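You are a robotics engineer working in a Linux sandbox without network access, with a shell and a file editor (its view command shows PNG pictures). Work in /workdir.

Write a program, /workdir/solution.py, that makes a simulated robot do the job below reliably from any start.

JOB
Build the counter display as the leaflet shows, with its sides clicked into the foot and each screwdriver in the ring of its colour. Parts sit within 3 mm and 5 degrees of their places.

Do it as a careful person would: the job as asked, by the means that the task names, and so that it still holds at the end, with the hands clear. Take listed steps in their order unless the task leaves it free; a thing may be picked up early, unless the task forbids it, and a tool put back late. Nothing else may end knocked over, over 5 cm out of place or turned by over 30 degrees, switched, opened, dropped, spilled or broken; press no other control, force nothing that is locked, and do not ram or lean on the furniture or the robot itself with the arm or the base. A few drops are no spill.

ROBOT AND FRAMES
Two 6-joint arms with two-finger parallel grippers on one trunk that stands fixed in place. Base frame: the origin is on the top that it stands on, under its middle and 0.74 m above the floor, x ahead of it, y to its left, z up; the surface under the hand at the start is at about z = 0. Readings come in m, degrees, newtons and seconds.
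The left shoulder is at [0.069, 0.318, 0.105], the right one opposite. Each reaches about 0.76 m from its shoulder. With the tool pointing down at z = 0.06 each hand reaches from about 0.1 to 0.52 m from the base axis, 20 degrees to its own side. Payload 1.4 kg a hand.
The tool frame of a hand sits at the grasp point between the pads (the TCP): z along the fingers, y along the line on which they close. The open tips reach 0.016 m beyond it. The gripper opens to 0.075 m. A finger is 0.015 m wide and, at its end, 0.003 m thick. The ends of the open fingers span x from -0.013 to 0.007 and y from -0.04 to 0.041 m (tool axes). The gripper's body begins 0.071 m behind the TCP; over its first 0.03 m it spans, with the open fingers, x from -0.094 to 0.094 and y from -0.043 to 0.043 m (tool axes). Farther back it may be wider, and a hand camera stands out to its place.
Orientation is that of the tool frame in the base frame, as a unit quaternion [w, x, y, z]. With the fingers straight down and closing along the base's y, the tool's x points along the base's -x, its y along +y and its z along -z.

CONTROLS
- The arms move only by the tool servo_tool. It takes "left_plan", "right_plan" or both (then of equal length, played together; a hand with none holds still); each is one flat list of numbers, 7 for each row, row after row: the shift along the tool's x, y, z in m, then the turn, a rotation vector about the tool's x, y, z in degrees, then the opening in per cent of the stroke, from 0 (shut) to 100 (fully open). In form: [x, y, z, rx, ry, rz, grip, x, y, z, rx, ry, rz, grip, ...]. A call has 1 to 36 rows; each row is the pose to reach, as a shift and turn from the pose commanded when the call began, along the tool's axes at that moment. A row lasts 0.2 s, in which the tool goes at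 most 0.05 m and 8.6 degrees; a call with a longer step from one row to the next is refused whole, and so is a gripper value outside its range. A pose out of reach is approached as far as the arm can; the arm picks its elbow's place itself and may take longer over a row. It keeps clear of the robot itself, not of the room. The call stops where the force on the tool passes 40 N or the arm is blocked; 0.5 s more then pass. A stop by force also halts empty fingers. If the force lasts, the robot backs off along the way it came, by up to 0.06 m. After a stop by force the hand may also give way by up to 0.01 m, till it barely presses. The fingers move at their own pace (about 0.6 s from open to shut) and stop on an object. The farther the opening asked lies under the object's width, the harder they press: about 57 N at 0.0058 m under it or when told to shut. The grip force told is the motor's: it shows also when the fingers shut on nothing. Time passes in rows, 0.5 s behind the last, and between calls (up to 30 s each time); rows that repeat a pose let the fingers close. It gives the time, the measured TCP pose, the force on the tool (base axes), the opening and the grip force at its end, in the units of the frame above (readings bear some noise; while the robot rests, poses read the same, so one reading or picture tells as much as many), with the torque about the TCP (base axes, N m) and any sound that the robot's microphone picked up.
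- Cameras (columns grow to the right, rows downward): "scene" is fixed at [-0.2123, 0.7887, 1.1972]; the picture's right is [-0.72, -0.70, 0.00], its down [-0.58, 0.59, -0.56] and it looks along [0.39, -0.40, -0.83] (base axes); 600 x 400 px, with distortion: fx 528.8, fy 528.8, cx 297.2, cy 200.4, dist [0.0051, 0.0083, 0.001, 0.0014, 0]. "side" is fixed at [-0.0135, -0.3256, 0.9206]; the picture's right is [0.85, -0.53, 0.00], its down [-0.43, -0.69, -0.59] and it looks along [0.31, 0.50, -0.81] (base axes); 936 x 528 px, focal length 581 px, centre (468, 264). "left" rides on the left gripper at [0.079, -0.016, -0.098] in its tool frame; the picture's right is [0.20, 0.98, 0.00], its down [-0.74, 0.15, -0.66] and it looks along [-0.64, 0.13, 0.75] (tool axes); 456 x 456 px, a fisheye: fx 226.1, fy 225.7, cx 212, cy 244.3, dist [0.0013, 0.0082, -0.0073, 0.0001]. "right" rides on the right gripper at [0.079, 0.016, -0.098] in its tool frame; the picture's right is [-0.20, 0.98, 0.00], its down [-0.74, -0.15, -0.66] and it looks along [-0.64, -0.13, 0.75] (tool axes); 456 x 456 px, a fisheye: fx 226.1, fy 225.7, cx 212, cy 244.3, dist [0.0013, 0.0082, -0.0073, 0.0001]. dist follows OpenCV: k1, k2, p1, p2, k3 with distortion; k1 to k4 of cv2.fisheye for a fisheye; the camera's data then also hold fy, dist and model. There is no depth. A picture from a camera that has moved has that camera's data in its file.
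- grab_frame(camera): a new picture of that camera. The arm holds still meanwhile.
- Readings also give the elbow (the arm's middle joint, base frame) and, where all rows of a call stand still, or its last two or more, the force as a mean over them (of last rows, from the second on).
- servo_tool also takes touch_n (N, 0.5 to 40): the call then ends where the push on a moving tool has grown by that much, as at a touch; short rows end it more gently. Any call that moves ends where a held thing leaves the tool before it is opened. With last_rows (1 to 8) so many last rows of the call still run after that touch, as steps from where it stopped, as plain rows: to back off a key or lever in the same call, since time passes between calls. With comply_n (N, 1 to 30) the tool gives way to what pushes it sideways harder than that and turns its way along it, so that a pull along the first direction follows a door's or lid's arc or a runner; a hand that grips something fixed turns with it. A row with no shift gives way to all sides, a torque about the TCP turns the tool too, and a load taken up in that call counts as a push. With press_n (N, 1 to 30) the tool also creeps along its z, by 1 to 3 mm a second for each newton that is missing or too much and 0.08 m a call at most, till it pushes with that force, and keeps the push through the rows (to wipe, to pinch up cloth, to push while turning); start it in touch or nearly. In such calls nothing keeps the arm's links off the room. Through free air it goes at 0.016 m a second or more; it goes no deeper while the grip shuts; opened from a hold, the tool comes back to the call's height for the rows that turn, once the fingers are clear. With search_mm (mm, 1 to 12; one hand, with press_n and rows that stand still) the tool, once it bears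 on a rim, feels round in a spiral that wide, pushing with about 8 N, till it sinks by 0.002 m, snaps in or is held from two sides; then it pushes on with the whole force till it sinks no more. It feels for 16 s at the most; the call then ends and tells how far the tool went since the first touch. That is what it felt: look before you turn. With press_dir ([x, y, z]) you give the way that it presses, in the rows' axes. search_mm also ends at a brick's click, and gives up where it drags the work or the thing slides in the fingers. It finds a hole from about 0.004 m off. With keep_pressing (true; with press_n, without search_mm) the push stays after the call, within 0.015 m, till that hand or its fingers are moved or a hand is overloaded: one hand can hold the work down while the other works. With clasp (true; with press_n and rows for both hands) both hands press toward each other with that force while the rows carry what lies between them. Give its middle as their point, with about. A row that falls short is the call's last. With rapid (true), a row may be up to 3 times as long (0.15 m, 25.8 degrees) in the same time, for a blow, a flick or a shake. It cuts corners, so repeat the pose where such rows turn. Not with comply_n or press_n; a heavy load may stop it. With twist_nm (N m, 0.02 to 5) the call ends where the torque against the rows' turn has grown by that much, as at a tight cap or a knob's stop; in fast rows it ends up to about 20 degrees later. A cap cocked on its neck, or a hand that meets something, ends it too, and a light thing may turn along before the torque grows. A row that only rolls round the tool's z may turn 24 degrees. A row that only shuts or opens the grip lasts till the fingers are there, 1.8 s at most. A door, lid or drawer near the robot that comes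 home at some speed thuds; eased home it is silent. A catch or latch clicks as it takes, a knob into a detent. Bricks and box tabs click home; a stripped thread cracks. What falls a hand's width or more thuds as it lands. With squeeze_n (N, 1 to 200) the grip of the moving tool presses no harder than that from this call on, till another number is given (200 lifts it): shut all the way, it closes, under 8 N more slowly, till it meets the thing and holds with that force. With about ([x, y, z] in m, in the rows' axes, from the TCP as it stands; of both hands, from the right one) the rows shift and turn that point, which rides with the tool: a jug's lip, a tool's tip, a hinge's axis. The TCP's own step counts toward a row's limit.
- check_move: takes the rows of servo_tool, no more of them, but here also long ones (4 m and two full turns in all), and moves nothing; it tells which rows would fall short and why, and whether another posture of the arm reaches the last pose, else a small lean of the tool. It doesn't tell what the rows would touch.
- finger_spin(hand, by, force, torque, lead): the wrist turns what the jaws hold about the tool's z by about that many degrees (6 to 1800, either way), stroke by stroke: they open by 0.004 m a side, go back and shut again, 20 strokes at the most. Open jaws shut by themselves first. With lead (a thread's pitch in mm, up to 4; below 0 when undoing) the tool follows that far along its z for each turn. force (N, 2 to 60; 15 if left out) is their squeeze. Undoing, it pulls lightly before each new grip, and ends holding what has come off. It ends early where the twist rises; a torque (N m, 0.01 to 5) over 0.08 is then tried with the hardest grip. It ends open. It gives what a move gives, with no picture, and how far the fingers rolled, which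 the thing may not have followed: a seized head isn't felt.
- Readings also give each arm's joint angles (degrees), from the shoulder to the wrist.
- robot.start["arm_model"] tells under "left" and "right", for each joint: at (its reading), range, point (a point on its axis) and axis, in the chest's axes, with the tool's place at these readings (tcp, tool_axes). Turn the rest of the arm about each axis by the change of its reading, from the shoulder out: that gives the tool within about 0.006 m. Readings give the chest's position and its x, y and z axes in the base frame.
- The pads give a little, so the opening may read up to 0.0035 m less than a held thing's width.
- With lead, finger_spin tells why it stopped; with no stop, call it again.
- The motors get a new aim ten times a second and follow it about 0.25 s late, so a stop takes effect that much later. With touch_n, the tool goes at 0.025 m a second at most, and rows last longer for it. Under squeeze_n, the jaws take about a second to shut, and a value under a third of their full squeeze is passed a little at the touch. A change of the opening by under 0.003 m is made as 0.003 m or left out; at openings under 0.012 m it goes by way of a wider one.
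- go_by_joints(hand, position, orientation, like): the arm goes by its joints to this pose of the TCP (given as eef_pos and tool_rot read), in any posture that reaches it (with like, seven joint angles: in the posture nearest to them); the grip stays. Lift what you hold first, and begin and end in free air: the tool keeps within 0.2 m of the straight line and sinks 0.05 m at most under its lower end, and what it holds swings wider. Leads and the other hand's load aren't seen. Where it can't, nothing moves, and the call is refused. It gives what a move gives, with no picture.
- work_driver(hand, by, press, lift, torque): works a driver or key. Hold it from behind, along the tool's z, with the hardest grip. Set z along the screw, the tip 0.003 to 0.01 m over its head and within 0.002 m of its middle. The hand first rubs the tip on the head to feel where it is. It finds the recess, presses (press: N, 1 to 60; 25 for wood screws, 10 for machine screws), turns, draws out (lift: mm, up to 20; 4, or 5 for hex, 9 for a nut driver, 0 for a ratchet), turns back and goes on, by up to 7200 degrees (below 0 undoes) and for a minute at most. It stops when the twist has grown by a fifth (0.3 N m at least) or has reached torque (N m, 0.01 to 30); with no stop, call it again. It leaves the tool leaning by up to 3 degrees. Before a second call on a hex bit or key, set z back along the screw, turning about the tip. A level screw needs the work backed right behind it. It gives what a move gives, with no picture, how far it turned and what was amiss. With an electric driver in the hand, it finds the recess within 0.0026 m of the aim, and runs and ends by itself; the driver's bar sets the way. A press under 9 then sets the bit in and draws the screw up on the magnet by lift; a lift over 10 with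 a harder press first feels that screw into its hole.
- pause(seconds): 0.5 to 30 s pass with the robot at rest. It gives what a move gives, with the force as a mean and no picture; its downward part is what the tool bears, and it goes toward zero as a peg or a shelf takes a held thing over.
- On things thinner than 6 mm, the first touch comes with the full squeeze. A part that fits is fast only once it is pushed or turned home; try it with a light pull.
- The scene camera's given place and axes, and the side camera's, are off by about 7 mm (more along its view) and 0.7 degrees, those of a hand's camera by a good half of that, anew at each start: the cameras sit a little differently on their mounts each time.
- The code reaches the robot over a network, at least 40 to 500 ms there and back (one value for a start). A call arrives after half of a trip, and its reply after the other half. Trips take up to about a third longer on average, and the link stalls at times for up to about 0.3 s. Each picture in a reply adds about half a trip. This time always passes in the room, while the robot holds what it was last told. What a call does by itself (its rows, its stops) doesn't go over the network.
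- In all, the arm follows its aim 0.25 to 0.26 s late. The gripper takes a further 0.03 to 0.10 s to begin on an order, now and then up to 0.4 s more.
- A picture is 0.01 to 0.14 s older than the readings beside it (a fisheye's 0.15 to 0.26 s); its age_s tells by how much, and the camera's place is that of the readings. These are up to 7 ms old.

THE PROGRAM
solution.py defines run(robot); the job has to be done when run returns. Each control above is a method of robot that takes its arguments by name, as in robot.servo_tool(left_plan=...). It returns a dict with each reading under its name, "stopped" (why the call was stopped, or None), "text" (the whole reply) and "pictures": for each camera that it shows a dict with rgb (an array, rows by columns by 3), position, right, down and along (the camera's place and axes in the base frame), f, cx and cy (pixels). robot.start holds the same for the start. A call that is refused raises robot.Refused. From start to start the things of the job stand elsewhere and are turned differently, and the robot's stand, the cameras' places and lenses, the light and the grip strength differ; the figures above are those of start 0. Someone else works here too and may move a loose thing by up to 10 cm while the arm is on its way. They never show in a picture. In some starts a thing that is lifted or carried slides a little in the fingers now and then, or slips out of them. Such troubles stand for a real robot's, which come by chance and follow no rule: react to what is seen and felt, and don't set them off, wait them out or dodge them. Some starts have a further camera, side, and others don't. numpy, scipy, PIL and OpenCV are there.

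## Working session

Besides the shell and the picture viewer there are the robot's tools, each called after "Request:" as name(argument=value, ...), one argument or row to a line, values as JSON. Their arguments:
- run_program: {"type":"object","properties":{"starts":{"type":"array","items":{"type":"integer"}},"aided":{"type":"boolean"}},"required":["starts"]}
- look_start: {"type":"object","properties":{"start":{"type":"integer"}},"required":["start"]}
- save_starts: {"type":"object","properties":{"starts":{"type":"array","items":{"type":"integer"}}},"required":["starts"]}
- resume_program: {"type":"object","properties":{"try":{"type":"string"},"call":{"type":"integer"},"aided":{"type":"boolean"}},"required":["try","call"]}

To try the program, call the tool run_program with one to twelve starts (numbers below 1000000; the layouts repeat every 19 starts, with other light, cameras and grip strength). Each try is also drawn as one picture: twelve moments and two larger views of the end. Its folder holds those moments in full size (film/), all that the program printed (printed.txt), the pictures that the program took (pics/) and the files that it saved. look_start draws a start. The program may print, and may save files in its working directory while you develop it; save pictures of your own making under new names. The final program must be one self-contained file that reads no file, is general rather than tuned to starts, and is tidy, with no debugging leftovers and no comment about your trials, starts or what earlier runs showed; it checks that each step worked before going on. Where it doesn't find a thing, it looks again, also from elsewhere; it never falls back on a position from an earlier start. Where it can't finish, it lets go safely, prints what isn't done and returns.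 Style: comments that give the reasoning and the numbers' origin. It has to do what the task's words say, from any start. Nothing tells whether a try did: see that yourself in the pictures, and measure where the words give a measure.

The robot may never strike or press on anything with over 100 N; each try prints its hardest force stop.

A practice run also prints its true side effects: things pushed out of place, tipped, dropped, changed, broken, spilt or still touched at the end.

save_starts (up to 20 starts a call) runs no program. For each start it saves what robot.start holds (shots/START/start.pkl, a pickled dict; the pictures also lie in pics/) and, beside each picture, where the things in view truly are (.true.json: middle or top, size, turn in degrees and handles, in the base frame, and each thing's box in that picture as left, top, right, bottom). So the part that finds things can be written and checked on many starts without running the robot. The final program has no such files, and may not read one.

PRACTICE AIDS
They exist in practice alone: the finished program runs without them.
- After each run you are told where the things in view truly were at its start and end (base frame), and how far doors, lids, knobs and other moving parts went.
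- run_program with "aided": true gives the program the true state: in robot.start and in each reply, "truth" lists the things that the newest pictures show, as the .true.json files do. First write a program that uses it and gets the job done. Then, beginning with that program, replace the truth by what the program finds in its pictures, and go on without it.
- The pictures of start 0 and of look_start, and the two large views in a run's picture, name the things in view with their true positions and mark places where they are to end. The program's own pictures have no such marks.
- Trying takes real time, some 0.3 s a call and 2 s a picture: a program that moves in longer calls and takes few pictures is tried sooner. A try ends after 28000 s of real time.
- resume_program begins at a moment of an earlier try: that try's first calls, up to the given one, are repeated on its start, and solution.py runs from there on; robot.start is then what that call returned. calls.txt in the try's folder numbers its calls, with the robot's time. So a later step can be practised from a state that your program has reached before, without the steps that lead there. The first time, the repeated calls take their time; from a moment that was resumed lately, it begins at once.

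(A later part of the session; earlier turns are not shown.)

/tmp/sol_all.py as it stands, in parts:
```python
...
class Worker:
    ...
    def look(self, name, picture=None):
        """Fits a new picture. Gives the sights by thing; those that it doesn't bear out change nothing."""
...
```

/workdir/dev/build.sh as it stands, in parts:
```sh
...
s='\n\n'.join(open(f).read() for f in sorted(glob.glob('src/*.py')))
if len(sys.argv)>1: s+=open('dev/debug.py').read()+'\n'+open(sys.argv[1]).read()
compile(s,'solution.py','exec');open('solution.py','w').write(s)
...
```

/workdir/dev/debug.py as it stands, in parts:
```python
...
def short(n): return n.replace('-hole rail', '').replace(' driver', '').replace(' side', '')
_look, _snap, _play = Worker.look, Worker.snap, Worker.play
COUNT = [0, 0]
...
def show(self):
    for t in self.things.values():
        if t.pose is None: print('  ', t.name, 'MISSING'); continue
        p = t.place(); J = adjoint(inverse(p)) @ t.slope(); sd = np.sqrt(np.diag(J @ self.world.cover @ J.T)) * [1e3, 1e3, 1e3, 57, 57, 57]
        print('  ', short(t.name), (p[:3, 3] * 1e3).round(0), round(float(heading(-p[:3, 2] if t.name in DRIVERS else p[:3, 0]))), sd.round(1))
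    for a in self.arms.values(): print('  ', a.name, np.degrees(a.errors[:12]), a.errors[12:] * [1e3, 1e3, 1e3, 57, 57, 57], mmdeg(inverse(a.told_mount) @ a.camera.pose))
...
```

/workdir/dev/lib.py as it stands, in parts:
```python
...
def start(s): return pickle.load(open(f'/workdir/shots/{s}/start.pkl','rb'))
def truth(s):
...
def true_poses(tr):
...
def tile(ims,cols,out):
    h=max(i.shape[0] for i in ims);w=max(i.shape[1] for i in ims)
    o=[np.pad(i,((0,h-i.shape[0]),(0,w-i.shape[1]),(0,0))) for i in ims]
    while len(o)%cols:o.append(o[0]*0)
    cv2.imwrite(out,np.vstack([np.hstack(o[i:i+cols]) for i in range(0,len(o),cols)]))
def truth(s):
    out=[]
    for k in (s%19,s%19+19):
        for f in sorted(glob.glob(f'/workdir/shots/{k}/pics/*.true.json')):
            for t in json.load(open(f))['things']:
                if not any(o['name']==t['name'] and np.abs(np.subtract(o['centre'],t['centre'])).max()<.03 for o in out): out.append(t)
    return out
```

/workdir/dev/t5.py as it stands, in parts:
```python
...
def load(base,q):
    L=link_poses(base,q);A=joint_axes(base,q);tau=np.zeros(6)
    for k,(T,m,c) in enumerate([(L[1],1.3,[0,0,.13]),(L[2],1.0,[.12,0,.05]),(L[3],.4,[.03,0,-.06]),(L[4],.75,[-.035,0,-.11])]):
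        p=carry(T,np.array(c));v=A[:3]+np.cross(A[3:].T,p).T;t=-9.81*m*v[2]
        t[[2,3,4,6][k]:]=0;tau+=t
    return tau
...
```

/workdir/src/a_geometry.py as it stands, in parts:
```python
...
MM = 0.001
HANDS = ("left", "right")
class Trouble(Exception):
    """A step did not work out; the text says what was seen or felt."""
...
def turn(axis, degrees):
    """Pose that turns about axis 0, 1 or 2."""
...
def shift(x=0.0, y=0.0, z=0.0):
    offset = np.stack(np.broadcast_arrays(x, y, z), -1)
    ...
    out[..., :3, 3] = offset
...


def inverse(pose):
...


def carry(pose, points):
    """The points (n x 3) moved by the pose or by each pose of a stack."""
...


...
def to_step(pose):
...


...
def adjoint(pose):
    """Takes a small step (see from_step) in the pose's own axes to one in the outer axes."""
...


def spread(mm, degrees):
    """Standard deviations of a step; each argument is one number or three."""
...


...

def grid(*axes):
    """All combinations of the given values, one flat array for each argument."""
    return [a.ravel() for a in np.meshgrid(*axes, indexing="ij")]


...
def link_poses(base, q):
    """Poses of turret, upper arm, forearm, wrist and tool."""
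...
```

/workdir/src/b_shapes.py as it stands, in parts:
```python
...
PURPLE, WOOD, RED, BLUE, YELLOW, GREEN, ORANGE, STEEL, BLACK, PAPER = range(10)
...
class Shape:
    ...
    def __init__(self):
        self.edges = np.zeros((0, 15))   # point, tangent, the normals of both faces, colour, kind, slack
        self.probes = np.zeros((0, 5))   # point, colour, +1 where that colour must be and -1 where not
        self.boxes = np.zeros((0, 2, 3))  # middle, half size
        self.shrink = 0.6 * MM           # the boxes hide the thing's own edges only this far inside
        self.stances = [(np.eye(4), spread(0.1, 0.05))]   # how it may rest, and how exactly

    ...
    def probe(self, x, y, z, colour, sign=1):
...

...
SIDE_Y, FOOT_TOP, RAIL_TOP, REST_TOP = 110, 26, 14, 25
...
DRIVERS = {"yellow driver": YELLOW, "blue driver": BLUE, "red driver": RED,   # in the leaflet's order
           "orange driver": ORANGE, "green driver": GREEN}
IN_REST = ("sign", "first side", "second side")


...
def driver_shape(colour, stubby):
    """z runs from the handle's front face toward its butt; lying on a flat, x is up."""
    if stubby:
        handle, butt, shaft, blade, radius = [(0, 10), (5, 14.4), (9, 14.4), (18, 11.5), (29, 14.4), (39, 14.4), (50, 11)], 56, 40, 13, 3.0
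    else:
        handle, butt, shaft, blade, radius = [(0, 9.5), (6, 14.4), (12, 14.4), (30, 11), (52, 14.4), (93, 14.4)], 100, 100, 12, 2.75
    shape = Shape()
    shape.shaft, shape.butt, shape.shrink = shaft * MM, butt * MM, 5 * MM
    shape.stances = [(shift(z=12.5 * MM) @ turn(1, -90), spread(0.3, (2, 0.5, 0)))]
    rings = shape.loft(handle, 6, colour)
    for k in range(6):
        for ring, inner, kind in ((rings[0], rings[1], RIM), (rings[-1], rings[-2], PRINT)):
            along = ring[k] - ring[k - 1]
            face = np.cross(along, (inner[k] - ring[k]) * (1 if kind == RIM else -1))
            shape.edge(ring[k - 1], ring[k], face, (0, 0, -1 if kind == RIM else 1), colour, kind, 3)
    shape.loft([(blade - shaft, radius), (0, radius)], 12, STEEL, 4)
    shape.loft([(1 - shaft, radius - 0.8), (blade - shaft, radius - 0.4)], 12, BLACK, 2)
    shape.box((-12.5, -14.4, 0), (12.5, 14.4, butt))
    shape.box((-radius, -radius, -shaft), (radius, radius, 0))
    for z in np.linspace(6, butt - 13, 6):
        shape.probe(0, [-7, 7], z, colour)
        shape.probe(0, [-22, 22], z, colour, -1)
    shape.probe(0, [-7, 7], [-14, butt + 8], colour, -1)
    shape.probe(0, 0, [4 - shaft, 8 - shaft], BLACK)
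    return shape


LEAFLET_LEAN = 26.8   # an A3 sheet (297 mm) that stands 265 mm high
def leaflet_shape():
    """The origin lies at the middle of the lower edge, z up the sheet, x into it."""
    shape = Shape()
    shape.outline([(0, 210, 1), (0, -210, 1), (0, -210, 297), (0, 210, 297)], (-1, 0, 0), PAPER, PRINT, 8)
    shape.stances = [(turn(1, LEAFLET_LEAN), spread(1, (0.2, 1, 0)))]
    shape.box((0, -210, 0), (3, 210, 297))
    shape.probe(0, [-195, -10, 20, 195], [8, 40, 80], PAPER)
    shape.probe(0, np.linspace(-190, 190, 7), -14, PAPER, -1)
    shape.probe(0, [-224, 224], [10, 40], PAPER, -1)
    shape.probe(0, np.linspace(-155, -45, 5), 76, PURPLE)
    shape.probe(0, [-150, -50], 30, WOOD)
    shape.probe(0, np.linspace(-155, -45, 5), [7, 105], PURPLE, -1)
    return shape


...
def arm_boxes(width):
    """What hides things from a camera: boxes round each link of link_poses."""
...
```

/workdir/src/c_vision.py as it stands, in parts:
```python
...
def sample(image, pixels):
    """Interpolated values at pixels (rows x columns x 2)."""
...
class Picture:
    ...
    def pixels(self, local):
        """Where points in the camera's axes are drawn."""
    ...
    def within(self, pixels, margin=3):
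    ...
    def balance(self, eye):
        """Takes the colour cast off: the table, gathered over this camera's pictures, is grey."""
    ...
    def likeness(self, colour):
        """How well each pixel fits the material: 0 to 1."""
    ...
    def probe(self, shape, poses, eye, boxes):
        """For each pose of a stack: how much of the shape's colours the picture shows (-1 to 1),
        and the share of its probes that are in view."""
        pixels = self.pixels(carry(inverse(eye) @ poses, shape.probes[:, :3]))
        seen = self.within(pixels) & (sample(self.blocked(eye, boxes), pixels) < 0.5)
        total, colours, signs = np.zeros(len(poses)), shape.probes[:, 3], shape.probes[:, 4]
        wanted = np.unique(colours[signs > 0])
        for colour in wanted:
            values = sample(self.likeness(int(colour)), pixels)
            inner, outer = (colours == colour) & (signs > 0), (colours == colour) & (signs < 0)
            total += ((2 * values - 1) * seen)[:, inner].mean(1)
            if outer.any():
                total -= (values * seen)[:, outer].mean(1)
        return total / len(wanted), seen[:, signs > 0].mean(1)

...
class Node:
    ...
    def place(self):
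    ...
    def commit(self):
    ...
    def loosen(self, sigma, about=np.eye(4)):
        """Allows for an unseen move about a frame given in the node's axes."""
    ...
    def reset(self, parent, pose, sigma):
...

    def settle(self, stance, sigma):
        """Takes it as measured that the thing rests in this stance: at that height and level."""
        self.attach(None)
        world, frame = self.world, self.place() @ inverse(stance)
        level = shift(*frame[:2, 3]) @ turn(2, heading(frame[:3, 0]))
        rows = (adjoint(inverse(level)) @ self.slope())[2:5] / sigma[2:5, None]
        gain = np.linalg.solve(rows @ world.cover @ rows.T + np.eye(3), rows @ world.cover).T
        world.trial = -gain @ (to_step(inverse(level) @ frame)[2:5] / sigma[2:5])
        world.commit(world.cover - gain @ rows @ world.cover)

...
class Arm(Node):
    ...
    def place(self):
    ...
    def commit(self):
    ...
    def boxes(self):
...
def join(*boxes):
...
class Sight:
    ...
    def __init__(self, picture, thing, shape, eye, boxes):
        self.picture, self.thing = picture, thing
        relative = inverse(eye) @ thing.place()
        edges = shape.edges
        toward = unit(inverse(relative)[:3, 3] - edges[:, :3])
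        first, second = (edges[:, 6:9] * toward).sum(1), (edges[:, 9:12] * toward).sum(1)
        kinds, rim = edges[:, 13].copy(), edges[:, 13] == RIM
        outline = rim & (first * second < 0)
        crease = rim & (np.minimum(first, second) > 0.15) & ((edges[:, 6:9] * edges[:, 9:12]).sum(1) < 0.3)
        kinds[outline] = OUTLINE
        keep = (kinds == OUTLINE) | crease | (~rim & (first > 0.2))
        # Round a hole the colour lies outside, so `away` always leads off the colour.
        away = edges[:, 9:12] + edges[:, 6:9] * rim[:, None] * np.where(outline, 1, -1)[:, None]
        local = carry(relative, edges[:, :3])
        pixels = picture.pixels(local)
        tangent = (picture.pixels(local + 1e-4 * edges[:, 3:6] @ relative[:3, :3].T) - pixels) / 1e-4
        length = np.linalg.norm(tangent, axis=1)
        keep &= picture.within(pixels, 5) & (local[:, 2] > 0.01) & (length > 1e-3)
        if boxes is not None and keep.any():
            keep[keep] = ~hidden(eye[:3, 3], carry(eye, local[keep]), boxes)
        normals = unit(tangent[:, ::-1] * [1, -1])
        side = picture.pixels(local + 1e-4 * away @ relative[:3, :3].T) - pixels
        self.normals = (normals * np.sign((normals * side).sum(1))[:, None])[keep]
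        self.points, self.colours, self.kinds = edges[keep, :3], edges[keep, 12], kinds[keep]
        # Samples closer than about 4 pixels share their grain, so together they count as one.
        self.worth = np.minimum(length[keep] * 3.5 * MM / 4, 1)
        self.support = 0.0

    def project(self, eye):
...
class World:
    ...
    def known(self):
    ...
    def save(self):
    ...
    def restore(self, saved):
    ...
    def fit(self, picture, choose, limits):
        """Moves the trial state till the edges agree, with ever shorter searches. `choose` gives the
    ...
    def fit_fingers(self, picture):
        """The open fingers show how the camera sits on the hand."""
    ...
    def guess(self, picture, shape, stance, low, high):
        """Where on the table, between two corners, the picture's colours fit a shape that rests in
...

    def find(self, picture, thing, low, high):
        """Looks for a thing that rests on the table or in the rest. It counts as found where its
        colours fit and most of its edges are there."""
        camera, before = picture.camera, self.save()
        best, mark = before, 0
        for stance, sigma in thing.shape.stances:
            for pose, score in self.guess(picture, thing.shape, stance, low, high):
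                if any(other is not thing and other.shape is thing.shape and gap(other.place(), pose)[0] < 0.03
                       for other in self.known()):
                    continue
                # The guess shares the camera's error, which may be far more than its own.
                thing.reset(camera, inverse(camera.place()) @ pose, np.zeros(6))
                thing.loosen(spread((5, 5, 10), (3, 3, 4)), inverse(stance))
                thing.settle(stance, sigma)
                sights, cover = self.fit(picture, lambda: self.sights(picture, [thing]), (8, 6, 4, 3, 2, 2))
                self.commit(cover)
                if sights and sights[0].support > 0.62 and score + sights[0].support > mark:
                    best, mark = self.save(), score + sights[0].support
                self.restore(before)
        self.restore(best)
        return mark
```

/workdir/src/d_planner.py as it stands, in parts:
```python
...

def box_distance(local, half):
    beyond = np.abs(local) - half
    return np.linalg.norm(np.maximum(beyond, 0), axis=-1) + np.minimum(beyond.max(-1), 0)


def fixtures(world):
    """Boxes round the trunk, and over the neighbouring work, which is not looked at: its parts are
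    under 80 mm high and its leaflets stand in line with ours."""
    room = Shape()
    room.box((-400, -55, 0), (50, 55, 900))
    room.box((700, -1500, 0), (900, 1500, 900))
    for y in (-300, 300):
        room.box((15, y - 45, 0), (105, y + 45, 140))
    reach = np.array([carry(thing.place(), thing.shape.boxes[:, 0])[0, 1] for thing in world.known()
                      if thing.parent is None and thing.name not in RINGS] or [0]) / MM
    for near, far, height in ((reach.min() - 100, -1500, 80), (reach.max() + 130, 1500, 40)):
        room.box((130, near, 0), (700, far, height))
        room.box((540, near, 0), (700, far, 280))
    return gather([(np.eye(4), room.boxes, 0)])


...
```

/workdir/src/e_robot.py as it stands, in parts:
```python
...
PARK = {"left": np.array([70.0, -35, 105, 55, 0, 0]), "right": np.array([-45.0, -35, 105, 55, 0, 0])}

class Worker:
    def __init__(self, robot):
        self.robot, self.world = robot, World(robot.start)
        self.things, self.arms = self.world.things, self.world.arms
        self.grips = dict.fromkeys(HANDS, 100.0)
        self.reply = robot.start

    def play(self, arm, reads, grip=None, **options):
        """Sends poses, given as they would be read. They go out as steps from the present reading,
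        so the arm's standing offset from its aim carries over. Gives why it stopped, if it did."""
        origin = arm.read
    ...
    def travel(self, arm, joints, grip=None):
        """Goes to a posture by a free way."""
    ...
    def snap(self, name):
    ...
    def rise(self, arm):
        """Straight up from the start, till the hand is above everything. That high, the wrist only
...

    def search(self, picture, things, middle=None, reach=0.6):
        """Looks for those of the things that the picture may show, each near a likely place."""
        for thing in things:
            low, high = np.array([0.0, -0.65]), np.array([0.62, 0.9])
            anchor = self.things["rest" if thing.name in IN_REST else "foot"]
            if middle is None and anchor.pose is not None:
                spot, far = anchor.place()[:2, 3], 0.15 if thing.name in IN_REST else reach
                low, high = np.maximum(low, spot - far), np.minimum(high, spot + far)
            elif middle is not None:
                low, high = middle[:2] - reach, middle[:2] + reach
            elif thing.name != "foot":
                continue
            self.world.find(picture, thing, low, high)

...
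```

Request:
run_program(
  starts=[0,12],
)

```text
start 0: the program ran to its end; ended at 78 s after 25 calls; force stops 0; side effects: none; picture: runs/007_start0/film.png
truly, at the start (base frame, m): display foot middle [0.331, 0.159, 0.013], turned -79.0 degrees; display sign middle [0.37, -0.194, 0.06], turned 11.0 degrees; green stubby screwdriver middle [0.22, 0.363, 0.013], turned -1.0 degrees; orange stubby screwdriver middle [0.157, 0.452, 0.013], turned 7.0 degrees; two-hole rail middle [0.151, 0.21, 0.007], turned 96.0 degrees; red screwdriver middle [0.366, 0.425, 0.013], turned 92.0 degrees; blue screwdriver middle [0.466, 0.491, 0.013], turned 89.0 degrees; yellow screwdriver middle [0.4, 0.356, 0.013], turned 95.0 degrees; three-hole rail middle [0.489, 0.133, 0.007], turned -88.0 degrees; stepped display side middle [0.304, -0.064, 0.101], turned -79.0 degrees; stepped display side middle [0.318, -0.133, 0.101], turned -79.0 degrees; yellow bit holder carton middle [0.245, 0.71, 0.008], turned 5.0 degrees; clear model cover middle [0.425, -0.37, 0.012], turned -90.0 degrees; yellow selector cam middle [0.265, -0.273, 0.029], turned -20.0 degrees; toothed ratchet wheel middle [0.275, -0.36, 0.025], turned -90.0 degrees; slotted panel rest middle [0.357, -0.125, 0.013], turned -79.0 degrees
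truly, at the end (base frame, m): display foot middle [0.331, 0.159, 0.013], turned -79.0 degrees; display sign middle [0.37, -0.194, 0.06], turned 11.0 degrees; green stubby screwdriver middle [0.22, 0.363, 0.013], turned -1.0 degrees; orange stubby screwdriver middle [0.157, 0.452, 0.013], turned 7.0 degrees; two-hole rail middle [0.151, 0.21, 0.007], turned 96.0 degrees; red screwdriver middle [0.366, 0.425, 0.013], turned 92.0 degrees; blue screwdriver middle [0.466, 0.491, 0.013], turned 89.0 degrees; yellow screwdriver middle [0.4, 0.356, 0.013], turned 95.0 degrees; three-hole rail middle [0.489, 0.133, 0.007], turned -88.0 degrees; stepped display side middle [0.304, -0.064, 0.101], turned -79.0 degrees; stepped display side middle [0.318, -0.133, 0.101], turned -79.0 degrees; wide bronze bush middle [0.27, -0.45, 0.005], turned -90.0 degrees; toothed ratchet wheel middle [0.275, -0.36, 0.025], turned -90.0 degrees; ratchet model base middle [0.325, -0.62, 0.037], turned -90.0 degrees; yellow selector cam middle [0.265, -0.273, 0.029], turned -20.0 degrees; yellow bit holder carton middle [0.245, 0.71, 0.008], turned 5.0 degrees
truly, parts that move: brown mailer right inner wall turns from 90 (shut) to 0 (open) degrees: -0 at the start, -0 to -0 on the way, -0 at the end
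  look 1 scene c5 t15 [ 0.  0.  0. -0. -0. -0.] 
  look 2 side c6 t15 [ 0.  0.  0. -0.  0.  0.] 
  look 3 left c8 t23 [ 2.4  7.3 -0.5 -1.9 -1.2  1. ] foot:1.00/75 leaflet:0.49/59 three:0.92/138
  look 4 left c10 t27 [-0.3 -0.7  1.3 -0.   0.1  0.3] foot:0.99/122 rest:1.00/8 leaflet:0.56/69 three:0.92/165 red:0.95/50
  look 5 left c12 t35 [-0.6 -2.2 -3.1 -0.2  0.1  0.1] yellow:0.15/19 foot:0.96/84 rest:0.98/61 leaflet:0.50/33 sign:0.49/53 first:0.78/116 three:0.92/96 two:1.00/34
  look 6 left c14 t42 [-0.1  1.1  0.3 -0.4 -0.3 -0. ] leaflet:0.31/59 foot:1.00/49 rest:0.88/19 sign:0.88/16 three:0.93/134 blue:1.00/46 red:1.00/25
  look 7 left c16 t48 [ 1.1 -0.5 -1.6 -0.4 -0.5  0.2] leaflet:1.00/10 blue:0.85/31 red:0.94/46
  look 8 right c19 t57 [-5.8  3.  -1.9 -1.7  3.9 -1.2] foot:0.95/63 rest:0.86/37 leaflet:0.74/30 sign:0.97/63 first:0.96/145 second:0.91/147 three:0.83/86 blue:0.85/23 red:0.91/12
  look 9 right c21 t61 [-0.5 -0.4  1.5  0.3 -0.2 -0.7] foot:0.99/64 rest:0.87/18 leaflet:0.58/52 sign:0.89/89 first:0.94/128 second:0.95/96 three:0.92/112
  look 10 right c23 t68 [-1.5  0.6 -1.4 -0.2 -0.2 -0.3] yellow:0.38/26 orange:0.32/9 foot:0.89/155 leaflet:0.78/33 first:1.00/10 three:0.93/119 two:0.95/105 blue:0.87/33 red:0.92/38
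   foot [332. 160.  -0.] -169 [3.9 3.5 0.1 0.  0.  0.4]
   rest [ 357. -125.    0.] 11 [3.6 3.5 0.1 0.  0.  0.4]
   leaflet [529. 166.   2.] 0 [3.6 4.  1.9 0.2 0.2 0.3]
   sign [ 371. -194.    4.] 101 [3.5 3.7 0.3 0.1 0.2 0.4]
   first [305. -63.  25.] 11 [3.6 3.4 0.3 0.1 0.2 0.4]
   second [ 317. -132.   26.] 11 [3.6 3.4 0.3 0.1 0.2 0.4]
   three [490. 135.   0.] 2 [3.9 3.9 0.1 0.  0.  0.4]
   two [150. 211.   0.] -174 [4.2 3.4 0.1 0.  0.  0.4]
   yellow [266. 151.  12.] 112 [0.3 4.7 6.1 1.8 0.5 1.7]
   blue [468. 494.  12.] -1 [0.3 3.8 5.4 0.4 0.3 1.4]
   red [369. 428.  13.] 2 [0.2 3.6 5.  0.4 0.2 1.2]
   orange [172. 383.  12.] 110 [0.3 5.1 5.6 3.1 0.5 1.7]
   green [ 230. -318.   13.] 2 [0.3 3.7 6.  2.8 0.5 1.7]
   left [-0.04  0.16 -0.23 -1.22  0.02  1.57  0.    0.09  0.03  0.38  0.48  0.58] [-5.67 -0.34  4.13  0.26 -0.32  0.02] [-4.84 -0.24 -1.69 -0.18  0.26  0.26]
   right [-0.53 -0.14 -0.2  -0.61 -2.33 -3.9   0.    0.07  0.05  0.26  0.77  0.61] [-2.79 -0.27  0.   -0.15 -0.35 -0.09] [ 0.16  2.81  4.68 -0.17  0.27  0.15]
cpu 14.434715316999998
checkpoint survey call 25 time 77.9

start 12: the program ran to its end; ended at 86 s after 25 calls; force stops 0; side effects: none; picture: runs/007_start12/film.png
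truly, at the start (base frame, m): display foot middle [0.336, 0.272, 0.013], turned -82.0 degrees; display sign middle [0.243, -0.081, 0.06], turned 0.0 degrees; green stubby screwdriver middle [0.13, 0.425, 0.013], turned -23.0 degrees; orange stubby screwdriver middle [0.193, 0.544, 0.013], turned 19.0 degrees; two-hole rail middle [0.202, 0.238, 0.007], turned -89.0 degrees; red screwdriver middle [0.376, 0.531, 0.013], turned 89.0 degrees; blue screwdriver middle [0.393, 0.589, 0.013], turned 85.0 degrees; yellow screwdriver middle [0.405, 0.468, 0.013], turned 95.0 degrees; three-hole rail middle [0.471, 0.24, 0.007], turned -89.0 degrees; stepped display side middle [0.203, 0.059, 0.101], turned -90.0 degrees; stepped display side middle [0.203, -0.011, 0.101], turned -90.0 degrees; clear model cover middle [0.425, -0.27, 0.012], turned -90.0 degrees; toothed ratchet wheel middle [0.275, -0.26, 0.025], turned -90.0 degrees; wide bronze bush middle [0.27, -0.35, 0.005], turned -90.0 degrees; yellow selector cam middle [0.265, -0.173, 0.029], turned -20.0 degrees; display leaflet middle [0.616, 0.215, 0.133], turned -89.0 degrees
truly, at the end (base frame, m): display foot middle [0.336, 0.272, 0.013], turned -82.0 degrees; display sign middle [0.243, -0.081, 0.06], turned 0.0 degrees; green stubby screwdriver middle [0.13, 0.425, 0.013], turned -23.0 degrees; orange stubby screwdriver middle [0.193, 0.544, 0.013], turned 19.0 degrees; two-hole rail middle [0.202, 0.238, 0.007], turned -89.0 degrees; red screwdriver middle [0.376, 0.531, 0.013], turned 89.0 degrees; blue screwdriver middle [0.393, 0.589, 0.013], turned 85.0 degrees; yellow screwdriver middle [0.405, 0.468, 0.013], turned 95.0 degrees; three-hole rail middle [0.471, 0.24, 0.007], turned -89.0 degrees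; stepped display side middle [0.203, 0.059, 0.101], turned -90.0 degrees; stepped display side middle [0.203, -0.011, 0.101], turned -90.0 degrees; ratchet model base middle [0.325, -0.52, 0.037], turned -90.0 degrees; wide bronze bush middle [0.27, -0.35, 0.005], turned -90.0 degrees; toothed ratchet wheel middle [0.275, -0.26, 0.025], turned -90.0 degrees; green model pawl middle [0.317, -0.723, 0.011], turned -82.0 degrees; clear model cover middle [0.425, -0.27, 0.012], turned -90.0 degrees
  look 1 scene c5 t15 [ 0.  0.  0.  0.  0. -0.] 
  look 2 side c6 t15 [-0.  0.  0.  0.  0. -0.] 
  look 3 left c8 t22 [-10.4  -1.    2.7   4.8   2.2   3.8] foot:0.89/182 leaflet:0.70/60 three:0.94/159 two:0.96/41
  look 4 left c10 t28 [ 5.7  0.1 -1.6  0.9 -0.3  0.5] foot:0.89/188 rest:0.71/19 leaflet:0.64/67 three:0.91/169 two:0.90/22 red:0.96/47
  look 5 left c12 t36 [-1.2  1.3 -4.9  0.8 -0.1 -0.4] rest:0.35/10 sign:0.01/133 foot:0.98/48 leaflet:0.58/34 three:0.91/82 two:1.00/20
  look 6 left c14 t44 [-1.4 -0.1 -1.  -0.5  0.1  0.1] leaflet:0.16/57 sign:0.00/24 foot:1.00/75 rest:0.72/6 three:0.93/171 red:0.94/27
  look 7 left c16 t51 [ 3.6  0.2 -1.5  0.1 -0.2  0.6] foot:1.00/60 leaflet:0.84/9 three:1.00/20 two:1.00/26 red:0.94/22
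  look 8 right c19 t61 [-0.4  1.8 -2.7 -1.9  0.2 -1. ] sign:0.27/52 foot:0.61/48 rest:0.70/35 leaflet:0.81/41 three:0.85/87
  look 9 right c21 t67 [ 1.6 -1.8 -0.4 -0.1 -0.3 -0.4] foot:0.84/7 rest:0.96/27 leaflet:0.68/40 sign:1.00/47 three:0.90/63
  look 10 right c23 t74 [-0.9 -1.1 -3.2  0.4 -0.1 -0.1] second:0.04/78 first:0.44/147 foot:0.73/97 rest:0.68/35 leaflet:0.74/42 three:0.89/111 two:0.54/64 red:0.80/33
   foot [335. 273.  -0.] -172 [4.4 3.8 0.1 0.  0.  0.3]
   rest [242. -12.   0.] 0 [3.8 3.5 0.1 0.  0.  0.4]
   leaflet [520. 214.   2.] 2 [3.8 4.2 2.1 0.2 0.2 0.3]
   sign [243. -80.   4.] 90 [3.7 3.9 0.5 0.2 0.4 0.4]
   first [205.   4.  25.] -10 [3.9 5.  0.7 1.3 0.4 2.9]
   second [202.  59.  25.] 0 [3.9 3.6 0.6 0.5 0.2 0.5]
   three [472. 241.  -0.] 1 [4.4 4.  0.1 0.  0.  0.4]
   two [201. 238.  -0.] 1 [4.4 3.5 0.1 0.  0.  0.3]
   yellow [ 154. -102.   12.] -5 [0.3 4.7 6.1 2.1 0.5 1.7]
   blue [ 170. -112.   13.] 2 [0.3 3.9 6.1 1.2 0.5 1.7]
   red [376. 534.  13.] 0 [0.3 3.8 5.6 0.5 0.3 1.3]
   orange [ 212. -105.   12.] -9 [0.3 3.8 6.  2.5 0.5 1.7]
   green [124. 417.  12.] -112 [0.3 4.8 3.9 0.5 0.5 1.6]
   left [ 0.14 -0.39 -0.1   6.55 -1.79  1.32  0.    0.03  0.11  0.64  0.23  0.6 ] [24.96 -8.15 -3.64  0.87  0.06 -0.03] [ 0.93  5.8   1.92  0.05 -0.02 -0.13]
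   right [ 0.05  0.12 -0.28 -0.73  0.91 -0.71  0.    0.09  0.07  0.41  0.78  0.59] [-5.04  1.27  2.31 -0.22 -0.52 -0.07] [-0.99 -6.35 -2.6   0.35  0.1  -0.09]
cpu 19.604192182000002
checkpoint survey call 25 time 85.6
```

```bash
cd /workdir; cat > dev/tl.py <<'E'
import sys,cv2,numpy as np,glob
d=glob.glob('/workdir/runs/'+sys.argv[1]+'*')[0];sc=float(sys.argv[2]);cols=int(sys.argv[3]);ims=[]
for k in sys.argv[4:]:
    im=cv2.imread(f'{d}/look{int(k):03d}.jpg')
    if im.shape[0]==im.shape[1]: im=im[::-1,::-1]
    im=cv2.resize(im,None,fx=sc,fy=sc,interpolation=cv2.INTER_AREA if sc<1 else cv2.INTER_CUBIC);cv2.putText(im,k,(5,25),0,.8,(255,255,255),2);ims.append(im)
h=max(i.shape[0] for i in ims);w=max(i.shape[1] for i in ims)
o=[np.pad(i,((0,h-i.shape[0]),(0,w-i.shape[1]),(0,0))) for i in ims]
while len(o)%cols:o.append(o[0]*0)
cv2.imwrite('/workdir/v/a.png',np.vstack([np.hstack(o[i:i+cols]) for i in range(0,len(o),cols)]))
E
python3 dev/tl.py 007_start0 0.55 4 3 4 5 6 7 8 9 10
```

```text
(no output)
```

View /workdir/v/a.png

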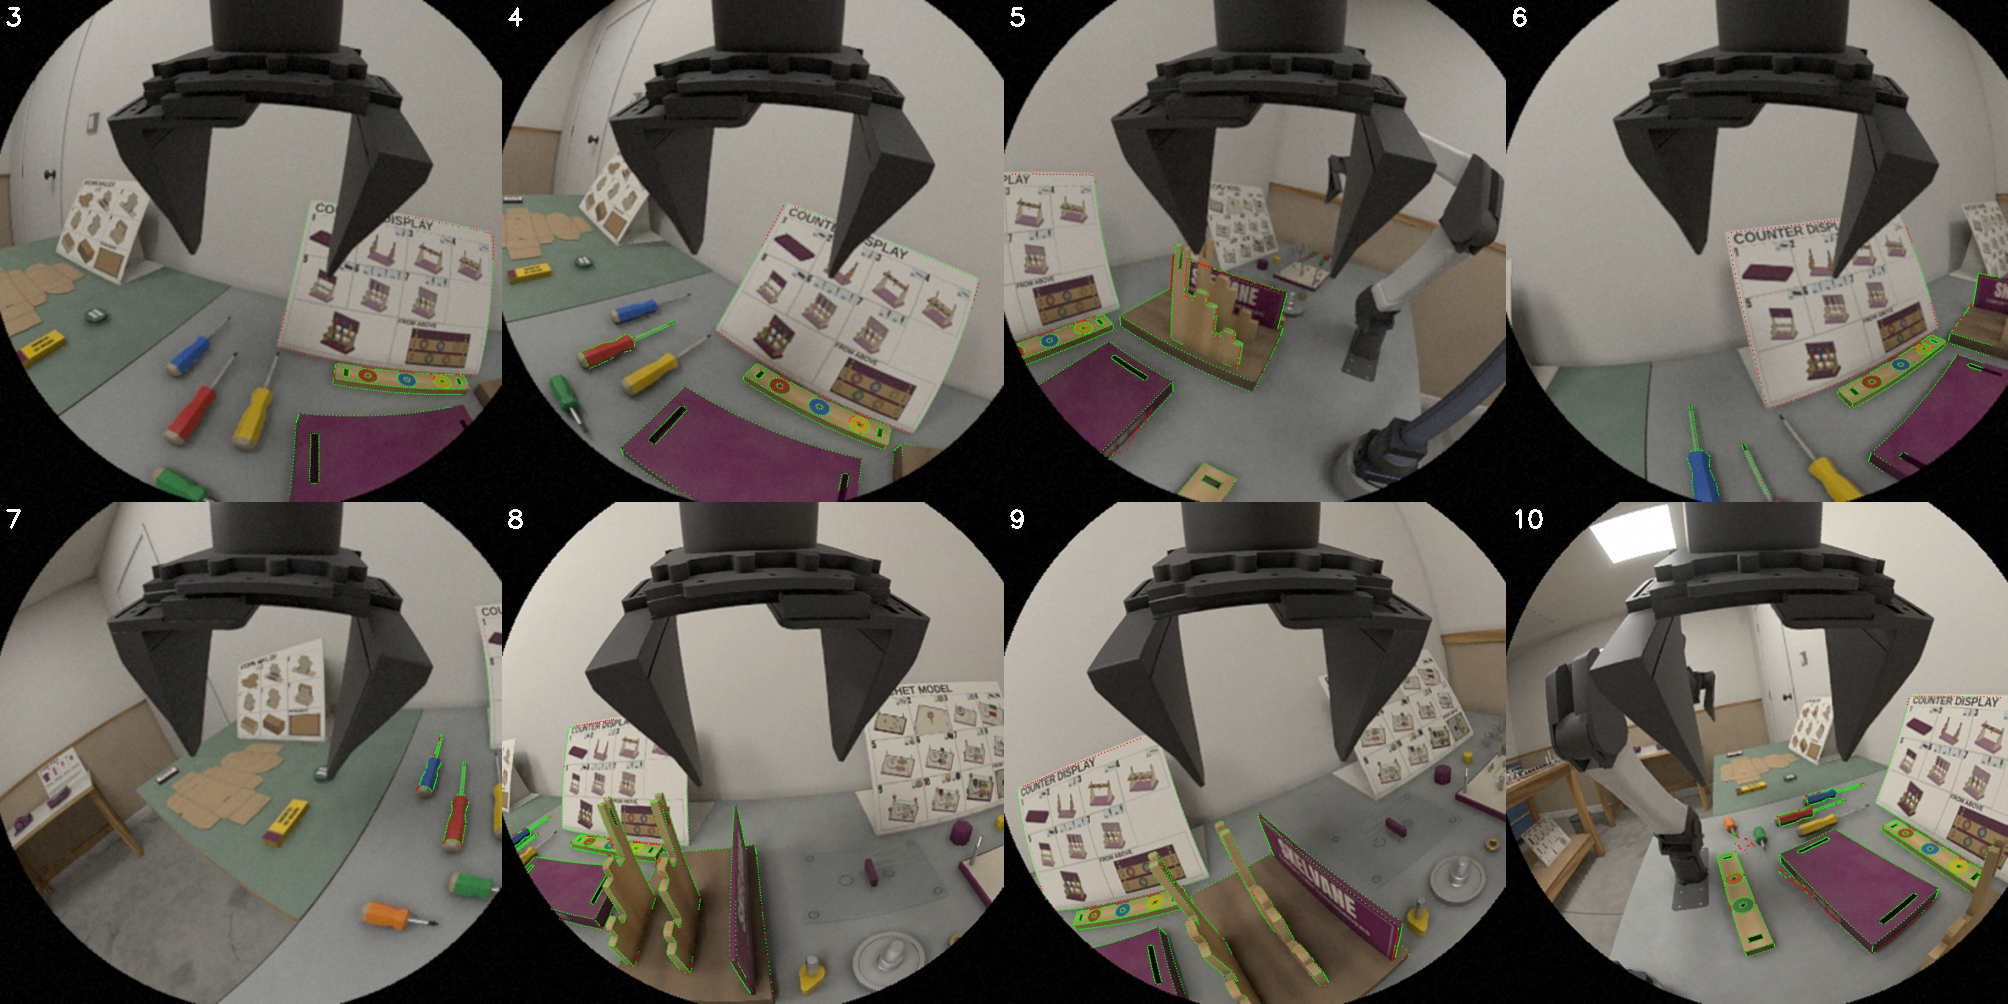

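```bash
cd /workdir; cat >> dev/lib.py <<'E'
def revive(world, plain):
    world.restore(([{k: (world.nodes[v[1]] if isinstance(v, tuple) and v[0] == 'node' else v) for k, v in d.items()} for d in plain[0]], plain[1].astype(float)))
def mmdeg(T): return to_step(T) * [1e3, 1e3, 1e3, 57.3, 57.3, 57.3]
class Fake:
    def __init__(s,st): s.start=st
def rundir(run): return glob.glob('/workdir/runs/'+run+'*')[0]
def load_look(run,k,w=None):
    d=rundir(run);s0=int(d.split('start')[1].split('_')[0])%38
    w=w or Worker(Fake(start(s0)))
    name,data,plain=pickle.load(open(f'{d}/look{k:03d}.pkl','rb'));revive(w.world,plain)
    pic=Picture(w.world.cameras[name],data);pic.balance(pic.camera.place())
    return w,name,pic
E
cat > dev/t8.py <<'E'
from lib import *
w,name,pic=load_look('007_start0',3);P=true_poses(truth(0))
w.look(name,pic);W=w.world;ims=[]
for n in DRIVERS:
    t=w.things[n];print(n,pic.probe(t.shape,P[n][None],pic.camera.place(),W.arm_boxes()))
    for p,sc in W.guess(pic,t.shape,t.shape.stances[0][0],np.array([0,-.5]),np.array([.62,.8])): print('   ',sc.round(2),mmdeg(inverse(P[n])@p))
    px=pic.pixels(carry(inverse(pic.camera.place())@P[n],t.shape.probes[:,:3]));print(sample(pic.chroma,px[None])[0][t.shape.probes[:,4]>0].T)
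L=lambda *c:(np.dstack([pic.likeness(k) for k in c])*255).astype('uint8')
tile([L(BLUE,GREEN,RED),L(PAPER,YELLOW,ORANGE),L(PURPLE,WOOD,BLACK)],3,'v/a.png')
E
python3 dev/t8.py
```

```text
yellow driver (array([0.78]), array([1.]))
    1.27 [ -0.   183.74 211.    75.16  -0.     0.  ]
    1.27 [ -0.   329.5  272.19   0.64  -0.     0.  ]
    1.27 [ -0.   214.01 210.14  72.52  -0.     0.  ]
    1.27 [ -0.   226.65 266.76  30.32  -0.     0.  ]
[[ 0.26  0.23  0.24  0.23  0.26  0.22  0.26  0.23  0.26  0.22  0.17  0.11  0.03  0.04]
 [-1.86 -1.54 -1.31 -1.55 -1.56 -1.61 -1.91 -1.6  -1.86 -1.44 -0.42 -0.19 -0.04 -0.03]]
blue driver (array([0.75]), array([1.]))
    1.27 [ -0.    22.68 342.33  46.37   0.     0.  ]
    1.27 [  -0.   -175.41  273.86   83.34    0.      0.  ]
    1.27 [  -0.   -238.8   206.07   55.06    0.      0.  ]
    1.27 [  -0.   -184.91  218.53   14.33    0.      0.  ]
[[-0.59 -0.56 -0.48 -0.51 -0.49 -0.53 -0.56 -0.56 -0.49 -0.48  0.03  0.09 -0.01 -0.  ]
 [ 0.67  0.69  0.61  0.69  0.65  0.69  0.68  0.69  0.67  0.67  0.1  -0.16 -0.04 -0.04]]
red driver (array([0.79]), array([1.]))
    1.27 [ -0.    19.11 173.1  -22.24   0.    -0.  ]
    1.27 [ -0.   -76.59 233.35   5.41   0.     0.  ]
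    1.27 [ -0.   254.71 240.66 -39.74  -0.    -0.  ]
    1.27 [ -0.   167.19 264.08  -1.95  -0.    -0.  ]
[[ 1.29  1.22  1.03  1.2   1.13  1.25  1.22  1.21  1.31  1.08  0.49  0.12  0.04  0.02]
 [-0.31 -0.11 -0.24 -0.15 -0.29 -0.09 -0.28 -0.09 -0.31 -0.07 -0.17 -0.17 -0.04 -0.03]]
orange driver (array([0.]), array([0.]))
    1.27 [ -0.    19.65 169.78  80.73   0.     0.  ]
    1.27 [  0.    26.26 -35.94 158.35   0.     0.  ]
    1.27 [-0.   27.53 44.62 19.62  0.    0.  ]
    1.27 [ -0.    39.88 189.86 140.44   0.     0.  ]
[[ 0.24  0.12 -0.12  0.16  0.2  -0.17  0.13 -0.09 -0.07  0.09 -0.04  0.09 -0.15 -0.06]
 [ 0.05  0.06 -0.07  0.14  0.08  0.07  0.13  0.04  0.1   0.04  0.16  0.03  0.05  0.19]]
green driver (array([0.42]), array([0.71]))
    1.27 [ -0.   -57.46 179.63 133.37   0.     0.  ]
    1.27 [ -0.   -41.48 168.18 166.16   0.     0.  ]
    1.27 [ -0.   -62.7  329.65  69.07   0.     0.  ]
    1.27 [ -0.   -50.76 151.25  40.87   0.     0.  ]
[[-1.04 -0.8  -0.87 -0.79 -0.92 -0.89 -1.07 -0.87 -1.02 -0.85 -0.98 -0.85 -0.   -0.01]
 [-0.75 -0.58 -0.58 -0.57 -0.61 -0.62 -0.69 -0.6  -0.67 -0.61 -0.64 -0.59  0.01  0.01]]
```

View /workdir/v/a.png

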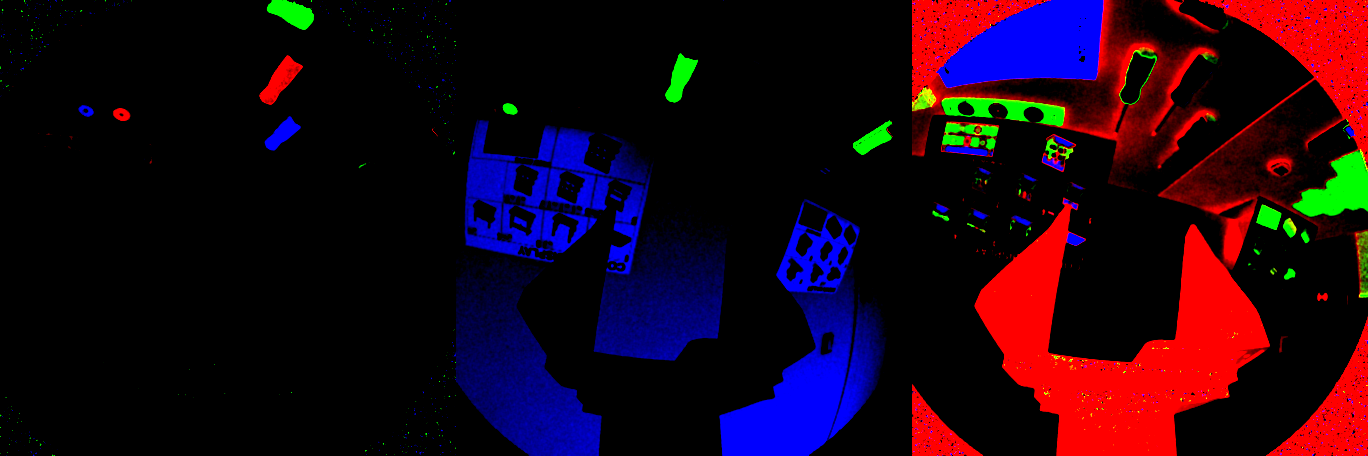

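```bash
cd /workdir; python3 - <<'E'
s=open('src/b_shapes.py').read()
s=s.replace("    shape.probe(0, 0, [4 - shaft, 8 - shaft], BLACK)\n","")
s=s.replace('''IN_REST = ("sign", "first side", "second side")
''','''# The rest's slots, as the poses of what stands in them.
IN_REST = {"first side": shift(-0.04, 0.07, REST_TOP * MM), "second side": shift(-0.04, 0, REST_TOP * MM),
           "sign": shift(0, -0.07, 0.005) @ turn(2, 90)}
''')
open('src/b_shapes.py','w').write(s)
s=open('src/c_vision.py').read()
s=s.replace('''        total, colours, signs = np.zeros(len(poses)), shape.probes[:, 3], shape.probes[:, 4]
''','''        total, share = np.zeros((2, len(poses)))
        colours, signs = shape.probes[:, 3:].T
''')
s=s.replace('''            if outer.any():
                total -= (values * seen)[:, outer].mean(1)
        return total / len(wanted), seen[:, signs > 0].mean(1)''','''            share += seen[:, inner].mean(1)
            if outer.any():
                total -= (values * seen)[:, outer].mean(1)
        return total / len(wanted), share / len(wanted)''')
a=s.index('    def find(self, picture')
s=s[:a]+'''    def find(self, picture, thing, low, high, mark=0):
        """Looks for a thing that rests on the table or in the rest. It counts as found where its
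        colours fit and most of its edges are there. Gives the new mark, if that beats the old one."""
        camera, before = picture.camera, self.save()
        best = before
        for stance, sigma in thing.shape.stances:
            for pose, score in self.guess(picture, thing.shape, stance, low, high):
                if self.taken(thing, pose):
                    continue
                # The guess shares the camera's error, which may be far more than its own.
                thing.reset(camera, inverse(camera.place()) @ pose, np.zeros(6))
                thing.loosen(spread((5, 5, 10), (3, 3, 4)), inverse(stance))
                thing.settle(stance, sigma)
                sights, cover = self.fit(picture, lambda: self.sights(picture, [thing]), (8, 6, 4, 3, 2, 2))
                self.commit(cover)
                if sights and sights[0].support > thing.shape.proof:
                    new = score + sights[0].support * (0.5 + 0.5 * sights[0].share)
                    best, mark = (self.save(), new) if new > mark else (best, mark)
                self.restore(before)
        self.restore(best)
        return mark

    def taken(self, thing, pose):
        """Whether the thing would lie inside another one there."""
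        middle = carry(pose, thing.shape.boxes[:, 0].mean(0))
        return any((box_distance(carry(inverse(other.place()), middle) - other.shape.boxes[:, 0], other.shape.boxes[:, 1])
                    < 0.003).any() for other in self.known() if other is not thing)

    def find_in_rest(self, picture):
        """The rest looks alike from both ends; what stands in it tells which is which."""
        rest, before = self.things["rest"], self.save()
        parts, best, mark = [self.things[name] for name in IN_REST], before, 0.7
        for flip in (0, 180):
            rest.turn_over(turn(2, flip))
            for part in parts:
                part.reset(rest, IN_REST[part.name], np.maximum(part.shape.stances[0][1], spread(0.7, 0.4)))
            sights, cover = self.fit(picture, lambda: self.sights(picture, [rest, *parts]), (6, 4, 3, 3, 2, 2))
            self.commit(cover)
            supports = [sight.support for sight in sights if sight.thing in parts and sight.worth.sum() > 20]
            if len(supports) == len(parts) and np.mean(supports) > mark:
                best, mark = self.save(), np.mean(supports)
            self.restore(before)
        self.restore(best)
'''
s=s.replace('''    def settle(self, stance, sigma):''','''    def turn_over(self, symmetry):
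        """Swaps the pose for one that looks the same."""
        change = np.eye(len(self.world.trial))
        change[self.span, self.span] = adjoint(inverse(symmetry))
        self.pose, self.world.cover = self.pose @ symmetry, change @ self.world.cover @ change.T

    def settle(self, stance, sigma):''')
s=s.replace('''        keep &= picture.within(pixels, 5)''','''        facing = keep.sum()
        keep &= picture.within(pixels, 5)''')
s=s.replace('''        self.support = 0.0
''','''        self.share, self.support = keep.sum() / max(facing, 1), 0.0
''')
open('src/c_vision.py','w').write(s)
s=open('src/b_shapes.py').read()
s=s.replace('''        self.stances = [(np.eye(4)''','''        self.proof = 0.7                 # the share of its edges that a picture must bear out
        self.stances = [(np.eye(4)''')
s=s.replace('''    shape.stances = [(turn(1, LEAFLET_LEAN), spread(1, (0.2, 1, 0)))]
''','''    shape.stances = [(turn(1, LEAFLET_LEAN), spread(1, (0.2, 1, 0)))]
    shape.proof = 0.45   # it hardly stands out from the wall
''')
open('src/b_shapes.py','w').write(s)
s=open('src/d_planner.py').read()
a=s.index('def box_distance');b=s.index('def fixtures')
bd=s[a:b];open('src/d_planner.py','w').write(s[:a]+s[b:])
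g=open('src/a_geometry.py').read();open('src/a_geometry.py','w').write(g.replace('def grid(',bd+'def grid('))
s=open('src/e_robot.py').read()
a=s.index('    def search(self, picture')
s=s[:a]+'''    def discover(self, picture, sights, marks):
        """Looks in a picture for all that is not yet surely found. The parts lie round the foot."""
        foot, rest = self.things["foot"], self.things["rest"]
        for thing in self.things.values():
            if thing in sights and sights[thing].support < 0.3 and sights[thing].worth.sum() > 20:
                marks[thing] = 0
            if thing.name in IN_REST or (thing.name in DRIVERS and not picture.fisheye) or marks[thing] > SURE:
                continue
            if thing is foot:
                marks[thing] = self.world.find(picture, thing, *TABLE, marks[thing])
            elif foot.pose is not None and not any(other.parent is thing for other in self.things.values()):
                middle = foot.place()[:2, 3]
                marks[thing] = self.world.find(picture, thing, np.maximum(TABLE[0], middle - 0.5),
                                               np.minimum(TABLE[1], middle + 0.5), marks[thing])
        if rest.pose is not None and self.things["sign"].pose is None and picture.fisheye:
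            self.world.find_in_rest(picture)

    def survey(self):
        """Finds all parts. The sweeps, with the wrists turned this way and that, also show the arms' errors."""
        marks = dict.fromkeys(self.things.values(), 0)
        for hand, arm in self.arms.items():
            self.world.fit_fingers(self.world.picture(hand, self.robot.start["pictures"][hand]))
            self.rise(arm)
            self.travel(arm, PARK[hand])
        for name in self.world.cameras:
            if name not in HANDS:
                self.discover(*self.look(name), marks)
        for sweeps in SWEEPS:
            for hand, arm in self.arms.items():
                for joints in sweeps[hand]:
                    self.travel(arm, np.array(joints, float))
                    picture = self.snap(hand)
                    self.world.fit_fingers(picture)
                    self.discover(*self.look(hand, picture), marks)
                self.travel(arm, PARK[hand])
            missing = [thing.name for thing in self.things.values() if thing.pose is None]
            if not missing:
                return
        if missing != ["leaflet"]:
            raise Trouble("not found: " + ", ".join(missing))
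'''
s=s.replace('''

class Worker:''','''TABLE = (np.array([0.0, -0.65]), np.array([0.62, 0.9]))   # the part of the table that the arms reach
SURE = 1.35   # a mark from World.find that only the thing itself gets
# Postures that keep the hand over 0.25 m high. The second set is for what the first did not show.
SWEEPS = [{"left": [(10, -25, 95, 75, 0, 0), (-25, -15, 85, 80, -20, -45), (-60, -30, 100, 80, 15, 10),
                    (25, -5, 75, 80, 25, 50), (50, -40, 110, 80, -5, -10), (80, -30, 100, 80, -20, 20)],
           "right": [(5, -35, 105, 80, 0, 0), (35, -15, 85, 80, 20, 45), (65, -5, 75, 80, -20, -20)]},
          {"left": [(100, -10, 80, 80, 0, 60), (35, 5, 65, 80, 0, -60), (-10, -45, 115, 80, 0, 0),
                    (-45, 5, 65, 80, 0, 60), (-70, -10, 80, 80, 0, -60)],
           "right": [(-20, -10, 80, 80, 0, -50), (25, -40, 110, 80, 0, 0), (50, 10, 60, 80, 0, 60)]}]


class Worker:''',1).replace(']}\nTABLE',']}\nTABLE')
s=s.replace('0, 0])}\n\n\nTABLE','0, 0])}\nTABLE').replace('0, 0])}\n\nTABLE','0, 0])}\nTABLE')
open('src/e_robot.py','w').write(s)
s=open('dev/debug.py').read()
s=s.replace('''Worker.look, Worker.snap''','''_find = World.find
def find(self, picture, thing, low, high, mark=0):
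    out = _find(self, picture, thing, low, high, mark)
    if out > mark: print('     found', short(thing.name), round(out, 2), (thing.place()[:3, 3] * 1e3).round())
    return out
World.find = find
Worker.look, Worker.snap''')
open('dev/debug.py','w').write(s)
E
head -22 src/e_robot.py; dev/build.sh dev/x1.py; python3 -c "
import sys;sys.path.insert(0,'dev')
from lib import *
b=shift(.06,.3,.1051)
for S in SWEEPS:
  for h in S: print([link_poses(b,np.array(q,float))[-1][2,3].round(3) for q in S[h]])
"
```

```text
# ---------------------------------------------------------------------------------------------
# Moving and looking
# ---------------------------------------------------------------------------------------------

STROKE = 0.075
PARK = {"left": np.array([70.0, -35, 105, 55, 0, 0]), "right": np.array([-45.0, -35, 105, 55, 0, 0])}
TABLE = (np.array([0.0, -0.65]), np.array([0.62, 0.9]))   # the part of the table that the arms reach
SURE = 1.35   # a mark from World.find that only the thing itself gets
# Postures that keep the hand over 0.25 m high. The second set is for what the first did not show.
SWEEPS = [{"left": [(10, -25, 95, 75, 0, 0), (-25, -15, 85, 80, -20, -45), (-60, -30, 100, 80, 15, 10),
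                    (25, -5, 75, 80, 25, 50), (50, -40, 110, 80, -5, -10), (80, -30, 100, 80, -20, 20)],
           "right": [(5, -35, 105, 80, 0, 0), (35, -15, 85, 80, 20, 45), (65, -5, 75, 80, -20, -20)]},
          {"left": [(100, -10, 80, 80, 0, 60), (35, 5, 65, 80, 0, -60), (-10, -45, 115, 80, 0, 0),
                    (-45, 5, 65, 80, 0, 60), (-70, -10, 80, 80, 0, -60)],
           "right": [(-20, -10, 80, 80, 0, -50), (25, -40, 110, 80, 0, 0), (50, 10, 60, 80, 0, 60)]}]


class Worker:
    def __init__(self, robot):
        self.robot, self.world = robot, World(robot.start)
        self.things, self.arms = self.world.things, self.world.arms
        self.grips = dict.fromkeys(HANDS, 100.0)
[np.float64(0.262), np.float64(0.276), np.float64(0.247), np.float64(0.287), np.float64(0.218), np.float64(0.258)]
[np.float64(0.231), np.float64(0.276), np.float64(0.284)]
[np.float64(0.286), np.float64(0.289), np.float64(0.202), np.float64(0.289), np.float64(0.286)]
[np.float64(0.283), np.float64(0.217), np.float64(0.286)]
```

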